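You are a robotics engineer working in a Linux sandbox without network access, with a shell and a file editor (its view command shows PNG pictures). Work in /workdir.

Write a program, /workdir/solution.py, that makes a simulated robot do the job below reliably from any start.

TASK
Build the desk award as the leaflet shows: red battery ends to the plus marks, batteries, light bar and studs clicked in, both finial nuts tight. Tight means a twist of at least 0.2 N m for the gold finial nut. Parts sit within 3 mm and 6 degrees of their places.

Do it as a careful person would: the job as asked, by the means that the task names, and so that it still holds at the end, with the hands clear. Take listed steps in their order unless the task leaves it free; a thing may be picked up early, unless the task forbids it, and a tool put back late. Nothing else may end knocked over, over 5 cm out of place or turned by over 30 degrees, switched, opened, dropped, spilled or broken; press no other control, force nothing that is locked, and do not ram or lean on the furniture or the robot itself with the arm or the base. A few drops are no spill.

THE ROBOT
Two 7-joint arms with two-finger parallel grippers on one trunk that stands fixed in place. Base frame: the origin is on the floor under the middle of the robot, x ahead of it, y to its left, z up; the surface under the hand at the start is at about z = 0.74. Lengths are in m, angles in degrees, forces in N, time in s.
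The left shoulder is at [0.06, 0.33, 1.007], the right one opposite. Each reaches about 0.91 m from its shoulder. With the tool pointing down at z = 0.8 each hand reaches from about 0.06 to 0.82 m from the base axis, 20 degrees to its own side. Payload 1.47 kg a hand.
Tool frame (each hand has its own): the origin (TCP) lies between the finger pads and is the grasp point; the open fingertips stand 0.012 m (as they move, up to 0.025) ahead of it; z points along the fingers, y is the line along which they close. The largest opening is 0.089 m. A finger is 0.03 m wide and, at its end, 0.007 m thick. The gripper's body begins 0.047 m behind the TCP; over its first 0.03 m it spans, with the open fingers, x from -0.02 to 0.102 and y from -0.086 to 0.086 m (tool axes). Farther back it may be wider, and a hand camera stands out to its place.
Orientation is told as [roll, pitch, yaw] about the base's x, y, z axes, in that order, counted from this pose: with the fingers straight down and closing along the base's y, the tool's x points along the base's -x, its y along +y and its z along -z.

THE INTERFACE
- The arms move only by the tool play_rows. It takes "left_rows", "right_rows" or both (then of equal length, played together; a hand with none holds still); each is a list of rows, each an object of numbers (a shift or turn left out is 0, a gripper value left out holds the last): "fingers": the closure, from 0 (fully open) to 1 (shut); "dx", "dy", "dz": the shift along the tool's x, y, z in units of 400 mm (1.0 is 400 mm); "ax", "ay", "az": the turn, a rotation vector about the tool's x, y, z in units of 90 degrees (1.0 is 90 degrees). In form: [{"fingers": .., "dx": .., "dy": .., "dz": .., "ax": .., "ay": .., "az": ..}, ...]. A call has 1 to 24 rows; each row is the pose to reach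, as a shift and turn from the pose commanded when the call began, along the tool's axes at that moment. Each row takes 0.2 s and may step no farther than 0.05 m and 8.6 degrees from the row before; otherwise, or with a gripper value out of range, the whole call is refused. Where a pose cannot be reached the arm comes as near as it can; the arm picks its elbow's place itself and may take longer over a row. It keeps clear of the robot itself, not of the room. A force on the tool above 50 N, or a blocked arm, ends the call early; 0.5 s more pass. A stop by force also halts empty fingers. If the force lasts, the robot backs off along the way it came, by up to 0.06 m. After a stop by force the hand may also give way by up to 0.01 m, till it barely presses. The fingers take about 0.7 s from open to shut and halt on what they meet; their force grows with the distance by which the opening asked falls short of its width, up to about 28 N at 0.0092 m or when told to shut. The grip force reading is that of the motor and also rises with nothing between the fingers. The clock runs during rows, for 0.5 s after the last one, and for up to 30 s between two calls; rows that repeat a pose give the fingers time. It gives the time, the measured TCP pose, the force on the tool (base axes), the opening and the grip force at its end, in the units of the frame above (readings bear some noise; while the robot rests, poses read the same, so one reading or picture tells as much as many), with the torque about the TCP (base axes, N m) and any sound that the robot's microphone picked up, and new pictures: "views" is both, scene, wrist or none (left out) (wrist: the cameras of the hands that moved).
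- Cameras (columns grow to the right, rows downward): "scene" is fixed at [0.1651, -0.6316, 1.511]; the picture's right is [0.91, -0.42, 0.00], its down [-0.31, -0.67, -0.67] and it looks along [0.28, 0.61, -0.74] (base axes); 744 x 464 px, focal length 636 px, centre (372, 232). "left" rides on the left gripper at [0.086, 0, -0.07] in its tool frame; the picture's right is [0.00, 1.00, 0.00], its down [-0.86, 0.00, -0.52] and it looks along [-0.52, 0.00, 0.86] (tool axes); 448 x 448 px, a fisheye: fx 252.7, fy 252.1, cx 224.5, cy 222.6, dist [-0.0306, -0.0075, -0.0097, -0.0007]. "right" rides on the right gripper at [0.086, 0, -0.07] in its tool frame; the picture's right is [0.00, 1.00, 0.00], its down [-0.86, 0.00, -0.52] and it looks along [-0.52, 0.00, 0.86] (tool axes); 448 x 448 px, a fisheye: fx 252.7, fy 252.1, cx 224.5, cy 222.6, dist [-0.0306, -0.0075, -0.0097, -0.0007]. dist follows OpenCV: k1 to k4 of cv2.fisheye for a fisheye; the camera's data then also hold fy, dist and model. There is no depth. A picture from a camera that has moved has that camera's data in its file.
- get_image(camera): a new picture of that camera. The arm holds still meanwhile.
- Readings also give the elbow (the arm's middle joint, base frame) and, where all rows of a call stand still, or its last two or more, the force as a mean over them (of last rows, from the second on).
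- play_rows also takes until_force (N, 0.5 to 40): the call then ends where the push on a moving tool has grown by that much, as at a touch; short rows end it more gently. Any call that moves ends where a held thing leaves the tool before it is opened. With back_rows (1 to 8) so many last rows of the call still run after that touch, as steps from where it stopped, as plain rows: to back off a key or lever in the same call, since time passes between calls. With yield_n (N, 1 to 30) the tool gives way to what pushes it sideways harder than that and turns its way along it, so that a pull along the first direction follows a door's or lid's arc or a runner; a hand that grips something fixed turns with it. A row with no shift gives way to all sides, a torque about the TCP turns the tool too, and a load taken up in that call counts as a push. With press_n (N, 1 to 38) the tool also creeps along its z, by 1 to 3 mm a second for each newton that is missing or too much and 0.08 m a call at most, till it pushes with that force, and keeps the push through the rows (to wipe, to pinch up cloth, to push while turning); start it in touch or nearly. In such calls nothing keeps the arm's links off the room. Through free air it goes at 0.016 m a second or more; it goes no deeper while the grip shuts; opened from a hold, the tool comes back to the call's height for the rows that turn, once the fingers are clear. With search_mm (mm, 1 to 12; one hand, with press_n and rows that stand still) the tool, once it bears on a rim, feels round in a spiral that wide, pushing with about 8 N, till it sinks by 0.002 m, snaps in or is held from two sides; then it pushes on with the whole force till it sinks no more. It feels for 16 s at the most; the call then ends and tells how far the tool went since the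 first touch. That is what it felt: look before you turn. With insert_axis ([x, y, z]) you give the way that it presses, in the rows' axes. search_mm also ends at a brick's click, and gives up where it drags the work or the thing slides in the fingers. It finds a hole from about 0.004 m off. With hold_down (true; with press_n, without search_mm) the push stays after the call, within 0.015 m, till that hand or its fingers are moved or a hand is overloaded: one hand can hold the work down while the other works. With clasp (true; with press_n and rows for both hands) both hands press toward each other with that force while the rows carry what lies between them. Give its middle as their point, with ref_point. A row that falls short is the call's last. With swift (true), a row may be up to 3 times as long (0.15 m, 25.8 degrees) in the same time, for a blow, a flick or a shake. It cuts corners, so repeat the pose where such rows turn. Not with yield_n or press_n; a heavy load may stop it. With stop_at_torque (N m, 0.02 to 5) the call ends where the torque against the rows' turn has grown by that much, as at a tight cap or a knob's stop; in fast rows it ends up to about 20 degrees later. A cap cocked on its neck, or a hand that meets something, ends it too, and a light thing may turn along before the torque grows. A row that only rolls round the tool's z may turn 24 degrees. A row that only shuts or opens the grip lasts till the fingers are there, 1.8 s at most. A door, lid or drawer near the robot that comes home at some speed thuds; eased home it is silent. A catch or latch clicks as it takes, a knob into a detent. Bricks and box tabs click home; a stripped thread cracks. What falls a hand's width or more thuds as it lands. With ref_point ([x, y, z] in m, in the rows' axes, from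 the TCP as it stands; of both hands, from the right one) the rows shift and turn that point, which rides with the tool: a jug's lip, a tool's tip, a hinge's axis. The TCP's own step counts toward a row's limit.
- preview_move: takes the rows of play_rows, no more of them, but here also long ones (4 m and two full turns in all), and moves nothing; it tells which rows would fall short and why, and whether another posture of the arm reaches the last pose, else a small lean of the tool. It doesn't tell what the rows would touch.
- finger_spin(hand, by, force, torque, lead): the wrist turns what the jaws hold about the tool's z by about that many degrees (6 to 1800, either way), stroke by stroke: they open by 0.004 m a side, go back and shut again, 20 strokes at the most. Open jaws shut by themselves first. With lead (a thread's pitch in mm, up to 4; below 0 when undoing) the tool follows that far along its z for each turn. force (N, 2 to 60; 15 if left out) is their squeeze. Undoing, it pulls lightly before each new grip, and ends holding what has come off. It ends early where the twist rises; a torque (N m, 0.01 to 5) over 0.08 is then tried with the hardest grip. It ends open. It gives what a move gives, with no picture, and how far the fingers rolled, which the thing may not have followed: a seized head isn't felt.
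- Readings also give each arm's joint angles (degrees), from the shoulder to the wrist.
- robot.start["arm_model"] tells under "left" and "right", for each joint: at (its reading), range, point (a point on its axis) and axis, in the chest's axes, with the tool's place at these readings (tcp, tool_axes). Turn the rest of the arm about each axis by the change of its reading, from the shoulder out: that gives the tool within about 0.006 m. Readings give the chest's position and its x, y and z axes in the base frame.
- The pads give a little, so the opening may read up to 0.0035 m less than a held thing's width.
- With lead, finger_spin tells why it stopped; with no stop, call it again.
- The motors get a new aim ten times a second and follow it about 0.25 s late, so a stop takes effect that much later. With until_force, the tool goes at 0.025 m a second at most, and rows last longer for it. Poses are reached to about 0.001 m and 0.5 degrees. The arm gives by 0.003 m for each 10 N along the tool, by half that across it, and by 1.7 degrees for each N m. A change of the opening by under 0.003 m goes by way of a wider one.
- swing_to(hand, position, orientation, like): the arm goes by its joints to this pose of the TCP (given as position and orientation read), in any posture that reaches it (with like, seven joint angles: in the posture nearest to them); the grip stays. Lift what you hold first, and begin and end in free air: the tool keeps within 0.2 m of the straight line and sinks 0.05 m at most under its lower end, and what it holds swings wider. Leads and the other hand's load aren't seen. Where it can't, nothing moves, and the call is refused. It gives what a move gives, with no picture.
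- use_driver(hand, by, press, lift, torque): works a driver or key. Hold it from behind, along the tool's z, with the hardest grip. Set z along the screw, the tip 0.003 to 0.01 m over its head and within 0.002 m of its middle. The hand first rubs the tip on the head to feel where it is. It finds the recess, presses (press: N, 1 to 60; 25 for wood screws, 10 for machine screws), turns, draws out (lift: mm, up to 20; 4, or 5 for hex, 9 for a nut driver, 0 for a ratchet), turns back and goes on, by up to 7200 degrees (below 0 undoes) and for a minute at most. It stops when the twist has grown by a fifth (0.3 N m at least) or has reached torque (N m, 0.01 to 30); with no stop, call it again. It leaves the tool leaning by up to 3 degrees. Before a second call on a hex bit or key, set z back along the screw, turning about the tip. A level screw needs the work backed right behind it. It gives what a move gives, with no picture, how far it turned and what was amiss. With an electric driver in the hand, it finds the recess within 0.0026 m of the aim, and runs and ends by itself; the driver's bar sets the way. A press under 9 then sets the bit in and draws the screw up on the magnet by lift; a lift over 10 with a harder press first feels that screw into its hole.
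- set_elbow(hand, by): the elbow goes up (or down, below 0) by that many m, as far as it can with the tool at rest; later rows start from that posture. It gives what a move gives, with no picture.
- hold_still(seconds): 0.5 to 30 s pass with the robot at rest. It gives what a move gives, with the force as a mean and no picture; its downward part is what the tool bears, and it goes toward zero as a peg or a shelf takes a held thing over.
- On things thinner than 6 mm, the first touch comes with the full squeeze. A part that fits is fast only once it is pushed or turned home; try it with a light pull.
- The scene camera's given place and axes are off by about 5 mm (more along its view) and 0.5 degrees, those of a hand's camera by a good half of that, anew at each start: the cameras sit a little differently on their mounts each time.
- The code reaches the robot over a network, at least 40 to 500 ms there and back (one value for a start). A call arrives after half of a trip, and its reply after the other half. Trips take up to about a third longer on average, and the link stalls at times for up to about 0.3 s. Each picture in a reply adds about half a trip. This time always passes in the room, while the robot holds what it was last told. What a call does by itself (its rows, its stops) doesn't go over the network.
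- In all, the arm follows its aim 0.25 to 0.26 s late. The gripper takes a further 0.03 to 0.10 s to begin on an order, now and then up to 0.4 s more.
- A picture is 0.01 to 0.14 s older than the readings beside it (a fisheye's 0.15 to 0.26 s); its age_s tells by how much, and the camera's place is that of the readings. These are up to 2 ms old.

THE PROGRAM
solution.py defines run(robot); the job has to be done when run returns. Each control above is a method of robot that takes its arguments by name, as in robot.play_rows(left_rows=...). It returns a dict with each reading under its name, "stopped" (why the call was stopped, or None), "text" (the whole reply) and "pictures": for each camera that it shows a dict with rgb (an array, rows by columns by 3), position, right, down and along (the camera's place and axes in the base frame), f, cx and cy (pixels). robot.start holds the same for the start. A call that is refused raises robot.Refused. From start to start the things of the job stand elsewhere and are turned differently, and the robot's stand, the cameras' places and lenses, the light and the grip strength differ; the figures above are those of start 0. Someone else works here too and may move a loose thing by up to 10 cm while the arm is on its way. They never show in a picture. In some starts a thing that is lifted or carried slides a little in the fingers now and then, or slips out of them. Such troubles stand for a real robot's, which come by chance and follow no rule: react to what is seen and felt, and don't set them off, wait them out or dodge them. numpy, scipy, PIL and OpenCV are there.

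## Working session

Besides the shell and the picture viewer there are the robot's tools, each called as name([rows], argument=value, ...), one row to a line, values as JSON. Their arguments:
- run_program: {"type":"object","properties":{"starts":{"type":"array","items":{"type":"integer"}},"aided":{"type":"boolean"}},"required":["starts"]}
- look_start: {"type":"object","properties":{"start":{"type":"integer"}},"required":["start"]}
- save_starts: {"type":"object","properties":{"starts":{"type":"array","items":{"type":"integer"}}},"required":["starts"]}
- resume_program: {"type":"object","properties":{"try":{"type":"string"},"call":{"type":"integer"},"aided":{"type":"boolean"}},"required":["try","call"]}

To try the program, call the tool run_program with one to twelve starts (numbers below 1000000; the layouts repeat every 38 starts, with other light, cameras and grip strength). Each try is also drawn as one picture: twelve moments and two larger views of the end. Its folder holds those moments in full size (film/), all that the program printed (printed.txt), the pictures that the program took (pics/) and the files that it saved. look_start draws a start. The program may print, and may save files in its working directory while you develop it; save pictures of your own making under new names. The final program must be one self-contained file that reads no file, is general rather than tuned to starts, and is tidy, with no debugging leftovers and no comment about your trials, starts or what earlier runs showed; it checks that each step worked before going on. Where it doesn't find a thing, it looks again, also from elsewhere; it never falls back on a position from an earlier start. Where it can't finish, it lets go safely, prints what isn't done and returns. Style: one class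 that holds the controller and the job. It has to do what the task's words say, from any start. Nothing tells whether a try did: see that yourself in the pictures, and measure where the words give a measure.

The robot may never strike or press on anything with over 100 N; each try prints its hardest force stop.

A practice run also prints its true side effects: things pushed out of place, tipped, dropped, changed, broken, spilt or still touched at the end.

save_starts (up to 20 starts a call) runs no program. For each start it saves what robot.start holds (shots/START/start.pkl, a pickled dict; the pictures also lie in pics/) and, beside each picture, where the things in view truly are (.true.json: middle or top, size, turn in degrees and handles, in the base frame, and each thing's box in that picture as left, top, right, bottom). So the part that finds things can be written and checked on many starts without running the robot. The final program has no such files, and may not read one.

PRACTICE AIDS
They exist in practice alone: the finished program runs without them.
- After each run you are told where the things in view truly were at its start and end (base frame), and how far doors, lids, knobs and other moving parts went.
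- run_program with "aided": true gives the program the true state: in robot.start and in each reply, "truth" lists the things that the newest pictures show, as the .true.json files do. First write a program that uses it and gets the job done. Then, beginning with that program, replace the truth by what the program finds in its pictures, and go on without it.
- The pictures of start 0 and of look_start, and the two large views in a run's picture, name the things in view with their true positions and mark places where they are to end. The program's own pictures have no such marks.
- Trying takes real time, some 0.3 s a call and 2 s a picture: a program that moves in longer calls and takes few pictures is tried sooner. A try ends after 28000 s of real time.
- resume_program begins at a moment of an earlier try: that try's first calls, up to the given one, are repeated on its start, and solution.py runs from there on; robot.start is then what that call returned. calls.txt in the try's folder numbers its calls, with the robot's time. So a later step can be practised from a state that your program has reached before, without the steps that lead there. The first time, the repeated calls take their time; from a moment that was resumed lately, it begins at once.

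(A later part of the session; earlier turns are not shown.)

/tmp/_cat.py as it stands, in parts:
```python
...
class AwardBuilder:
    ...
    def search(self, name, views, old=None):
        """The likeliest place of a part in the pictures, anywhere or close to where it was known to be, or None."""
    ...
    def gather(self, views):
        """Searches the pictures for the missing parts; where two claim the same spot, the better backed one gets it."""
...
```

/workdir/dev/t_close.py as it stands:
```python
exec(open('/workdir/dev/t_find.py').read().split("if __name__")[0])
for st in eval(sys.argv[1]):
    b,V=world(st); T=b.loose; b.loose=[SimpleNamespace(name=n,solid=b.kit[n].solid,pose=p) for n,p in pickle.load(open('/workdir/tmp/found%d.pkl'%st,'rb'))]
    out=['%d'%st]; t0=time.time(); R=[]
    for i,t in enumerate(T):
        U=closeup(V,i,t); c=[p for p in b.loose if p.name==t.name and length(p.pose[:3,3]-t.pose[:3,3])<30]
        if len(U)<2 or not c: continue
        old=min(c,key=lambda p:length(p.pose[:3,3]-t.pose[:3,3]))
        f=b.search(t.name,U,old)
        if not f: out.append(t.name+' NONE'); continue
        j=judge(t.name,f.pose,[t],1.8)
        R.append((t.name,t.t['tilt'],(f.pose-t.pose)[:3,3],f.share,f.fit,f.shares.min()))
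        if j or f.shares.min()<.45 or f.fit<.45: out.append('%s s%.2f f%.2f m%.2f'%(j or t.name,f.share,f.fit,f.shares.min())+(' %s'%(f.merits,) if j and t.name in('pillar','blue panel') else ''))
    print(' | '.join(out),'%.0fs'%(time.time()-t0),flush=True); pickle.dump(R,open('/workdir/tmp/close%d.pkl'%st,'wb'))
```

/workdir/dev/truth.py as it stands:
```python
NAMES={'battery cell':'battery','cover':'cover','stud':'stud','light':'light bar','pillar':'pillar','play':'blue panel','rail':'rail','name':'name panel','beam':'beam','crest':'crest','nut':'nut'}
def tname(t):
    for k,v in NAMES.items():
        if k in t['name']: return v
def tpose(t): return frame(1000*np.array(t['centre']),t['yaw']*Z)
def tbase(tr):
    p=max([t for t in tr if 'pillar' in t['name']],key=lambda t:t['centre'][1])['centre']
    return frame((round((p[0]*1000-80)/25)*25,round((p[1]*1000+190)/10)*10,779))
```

```bash
cd /workdir
grep -n -A45 'seat crest' runs/008_start107/log.txt | grep -v '  T ' | cut -c1-210 | tail -36; sed -n '/^def nuts/,/^def [a-z]*(/p' runs/008_start107/solution.py; grep -i -E 'snap|press|down' runs/007_start31/log.txt | cut -c1-150 | grep -v 'as was\|stopped in row' | head -30
```

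```text
37:seat crest [0.4564     0.0309     0.95781279]
38-* 88  r t 170.4 p 455.8 31.4 973.8 [0.0, 0.2, -90.0] F [-0.6, 0.3, 0.3] T [0.01, -0.04, 0.0] w 0.01 26.7 J3,7 [12.9, -45.6]
39-   >> 89 play_rows stopped in row 3 (right hand): the force on the tool changed by as much as was asked; the commanded pose now lies on the row's line, as far along as the tool got {'stopped in row 3 (right 
40-* 89 down5 r t 172.7 p 454.8 31.4 959.9 [0.0, 0.2, -90.0] F [0.3, 0.6, -0.5] T [-0.02, -0.01, 0.01] w 0.01 27.1 J3,7 [13.0, -45.4]
41-* 90 press10 {} r t 174.6 p 456.1 30.9 949.4 [0.3, 0.1, -90.1] F [-0.1, -2.5, 9.2] T [-0.18, 0.03, -0.01] w 0.01 27.0 J3,7 [12.9, -45.1]
42-* 91 grip r t 176.6 p 455.9 30.9 949.6 [0.4, 0.1, -90.0] F [-0.4, -0.4, 0.2] T [0.01, -0.01, 0.06] w 0.0247 0.0 J3,7 [13.0, -45.1]
44-* 103 grip r t 194.4 p 238.3 -377.7 767.9 [0.0, 0.0, -179.5] F [0.1, -0.9, 0.0] T [0.0, -0.03, -0.01] w 0.0264 27.4 J3,7 [-73.5, 26.7]
49-seat [ 0.4564     -0.0441      0.94377946]
50-   >> 111 play_rows stopped in row 4 (right hand): the force on the tool changed by as much as was asked; the commanded pose now lies on the row's line, as far along as the tool got {'stopped in row 4 (right
51-* 111 down4 r t 207.6 p 456.6 -43.4 944.8 [0.1, 0.1, 179.9] F [-0.3, -0.1, 0.1] T [0.0, 0.0, -0.03] w 0.0264 27.1 J3,7 [-23.6, 34.2]
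56-   >> 113 finger_spin the grip shut on nothing {'fingers rolled': 120.0, 'strokes': 2}
57-* 113 spin r t 227.5 p 456.1 -44.0 942.7 [0.1, 0.3, -119.9] F [-0.5, 0.8, 0.1] T [-0.02, 0.04, -0.04] w 0.0001 22.2 J3,7 [-13.1, -25.2]
58-t: 227.5
59-left_position: [0.3021, 0.5006, 0.9936]
60-left_orient ... ]
61-right_mean force: [-0.19, 0.14, -0.04]
62-right_wrist_torque: [-0.02, 0.04, -0.04]
63-right_grip_width: 0.0001
64-right_finger_force: 22.2
65-right_joint angles: [48.6, 4.9, -13.1, 115.5, 1.3, 59.5, -25.2]
66-right_elbow: [0.1184, -0.2812, 1.2938]
67-chest position: [0.0, 0.0, 1.0071]
68-chest axes: [[1.0, 0.0, 0.0], [0.0, 1.0, 0.0], [0.0, 0.0, 1.0]]
69-fingers rolled: 120.0
70-strokes: 2
71-stopped: the grip shut on nothing
76-* 123 grip r t 241.7 p 247.5 0.5 776.6 [-0.2, -0.1, -90.0] F [0.0, -0.9, 0.3] T [-0.01, -0.01, 0.02] w 0.0264 26.4 J3,7 [1.4, -29.7]
81-seat [0.4564     0.1059     0.94377946]
82-   >> 131 play_rows stopped in row 3 (right hand): the force on the tool changed by as much as was asked; the commanded pose now lies on the row's line, as far along as the tool got {'stopped in row 3 (right
def nuts(m):
    h='right'
    for (x,y,z),k in (((.238,-.377,.74),-1),((.247,0,.749),1)):
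        m.take(h,(x,y),z+.003,-90 if k>0 else 180,.027,.045,up=1.02)
        R=rpy(0,0,180 if k<0 else 180)
        seat=B+[.031,.075*k,.137+.003+tip(.027)]
        m.move(h,[*seat[:2],1.02],R); m.fine(h,seat+[0,0,.008],R); truth(m,m.call('get_image',camera=h),'nut'); print('seat',seat)
        m.down(h,.02,4); truth(m,m.call('get_image',camera=h),'nut')
        for i in range(5):
            r=m.call('finger_spin',hand=h,by=720,force=15,torque=.3,lead=1.5 if k<0 else 1.0); m.show(h,'spin'); print(r['text'][:60],'...',r['text'][-400:])
            truth(m,m.call('get_image',camera=h),'nut')
            if r['stopped']: break
        m.up(h,1.02)
    m.move(h,[.3,-.4,1.05],rpy(0,0,-90))
def kin(m):
* 15 down5 r t 23.6 p 399.2 29.9 794.2 [0.2, 0.2, -89.6] F [-0.3, 1.3, -5.2] T [0.0, 0.0, 0.04] w 0.0139 20.8 J3,7 [-14.1, -49.3]
   >> 16 play_rows  {'heard': 'snap'}
* 16 press10 {} r t 25.4 p 399.4 30.3 790.9 [0.2, 0.1, -89.6] F [-4.9, -5.0, 9.2] T [-0.13, 0.1, -0.01] w 0.0139 21.3 J3,7 [-13.9, -49.3]
* 17 press20 {} r t 27.1 p 399.6 30.6 789.5 [0.3, 0.3, -89.6] F [-7.4, -7.9, 19.8] T [-0.16, 0.16, 0.01] w 0.0139 20.9 J3,7 [-13.7, -49.5]
* 34 down5 r t 51.6 p 397.3 88.0 804.1 [6.3, -0.3, -89.9] F [0.9, -1.0, 0.7] T [-0.03, 0.01, 0.02] w 0.014 20.8 J3,7 [-9.8, -35.5]
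* 35 press10 {} r t 53.4 p 398.5 89.2 803.7 [6.5, 0.3, -89.8] F [-1.7, -1.6, 10.1] T [0.14, -0.01, 0.01] w 0.014 20.9 J3,7 [-9.6, -35.7]
* 36 press20 {} r t 55.2 p 398.8 89.9 799.7 [6.8, 0.5, -90.3] F [-3.1, -4.0, 18.5] T [0.0, 0.05, -0.16] w 0.014 21.0 J3,7 [-9.7, -34.9]
* 55 down5 r t 85.6 p 397.4 -26.9 795.4 [5.8, -0.1, -90.0] F [-0.6, -0.2, -1.2] T [0.02, 0.04, 0.05] w 0.0139 20.8 J3,7 [-12.3, -43.7]
   >> 56 play_rows  {'heard': 'snap'}
* 56 press10 {} r t 87.3 p 397.6 -26.7 791.3 [5.9, -0.2, -90.0] F [-3.9, -2.1, 9.0] T [-0.15, 0.05, -0.02] w 0.0139 20.7 J3,7 [-12.2, -43.6]
* 57 press20 {} r t 89.1 p 398.1 -26.1 789.1 [5.9, 0.0, -90.0] F [-7.9, -6.8, 21.0] T [-0.16, 0.11, -0.03] w 0.0139 21.0 J3,7 [-12.0, -43.7]
* 77 down5 l t 119.8 p 399.9 31.3 807.9 [-0.1, -0.6, 89.7] F [1.0, -0.5, 0.9] T [-0.02, -0.01, 0.0] w 0.056 20.5 J3,7 [23.3, -42.0]
* 78 press10 {} l t 121.6 p 400.4 31.2 807.7 [-0.1, -0.3, 89.6] F [-0.4, 1.4, 7.7] T [0.17, -0.03, -0.08] w 0.056 21.1 J3,7 [23.4, -42.4]
* 96 down5 r t 150.4 p 399.8 30.8 826.6 [-0.2, 0.2, -179.9] F [1.2, -0.2, -0.3] T [0.11, -0.05, 0.01] w 0.024 20.7 J3,7 [14.5, 50.9]
   >> 97 play_rows  {'heard': 'snap'}
* 97 press10 {} r t 152.1 p 400.0 31.5 823.5 [0.1, 0.1, -179.9] F [-3.3, -2.9, 10.5] T [-0.01, 0.04, -0.03] w 0.024 20.4 J3,7 [14.4, 51.3]
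* 98 press20 {} r t 153.9 p 400.1 31.7 823.5 [0.3, 0.1, -179.9] F [-3.7, -6.8, 18.9] T [-0.18, 0.13, -0.01] w 0.024 21.0 J3,7 [14.3, 51.5]
* 117 down5 r t 179.8 p 399.6 81.0 818.9 [-0.1, 0.2, -180.0] F [0.0, 0.8, 0.7] T [-0.05, -0.03, 0.0] w 0.0239 20.8 J3,7 [17.9, 57.6]
* 118 press10 {} r t 181.6 p 399.8 81.3 818.8 [0.0, 0.2, -180.0] F [-2.8, -4.0, 9.5] T [-0.11, 0.09, 0.01] w 0.0239 20.8 J3,7 [17.8, 57.6]
* 119 press20 {} r t 183.4 p 400.6 81.3 816.0 [-0.1, 0.3, -179.9] F [-5.8, -6.2, 18.1] T [-0.22, 0.16, 0.03] w 0.0236 20.9 J3,7 [17.7, 57.6]
* 136 down5 r t 209.2 p 401.9 -19.2 823.6 [0.1, 0.0, 179.9] F [-0.2, -0.2, -0.1] T [0.0, 0.05, 0.02] w 0.0242 21.0 J3,7 [22.4, 47.8]
* 137 press20 {'search_mm': 4} r t 214.2 p 398.8 -19.4 816.0 [0.2, 0.5, 179.6] F [0.7, -1.0, 0.3] T [0.02, -0.02, 0.01] w 0.0242 20.9 J3,7 [22.1, 49.1
* 155 down5 l t 246.0 p 457.4 8.3 813.9 [-0.5, 0.1, 90.6] F [0.1, 0.8, 2.9] T [-0.12, -0.02, 0.03] w 0.0149 20.6 J3,7 [24.2, -40.9]
* 157 press10 {} l t 247.9 p 458.7 6.3 812.5 [-0.9, 0.8, 90.5] F [-1.5, -0.7, 9.2] T [-0.42, -0.05, -0.03] w 0.0149 20.4 J3,7 [24.3, -41.0]
* 158 press20 {} l t 249.6 p 460.3 4.8 811.4 [-1.4, 1.0, 90.3] F [-2.1, -0.6, 19.1] T [-0.32, -0.09, -0.03] w 0.0151 21.2 J3,7 [24.2, -40.9]
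```

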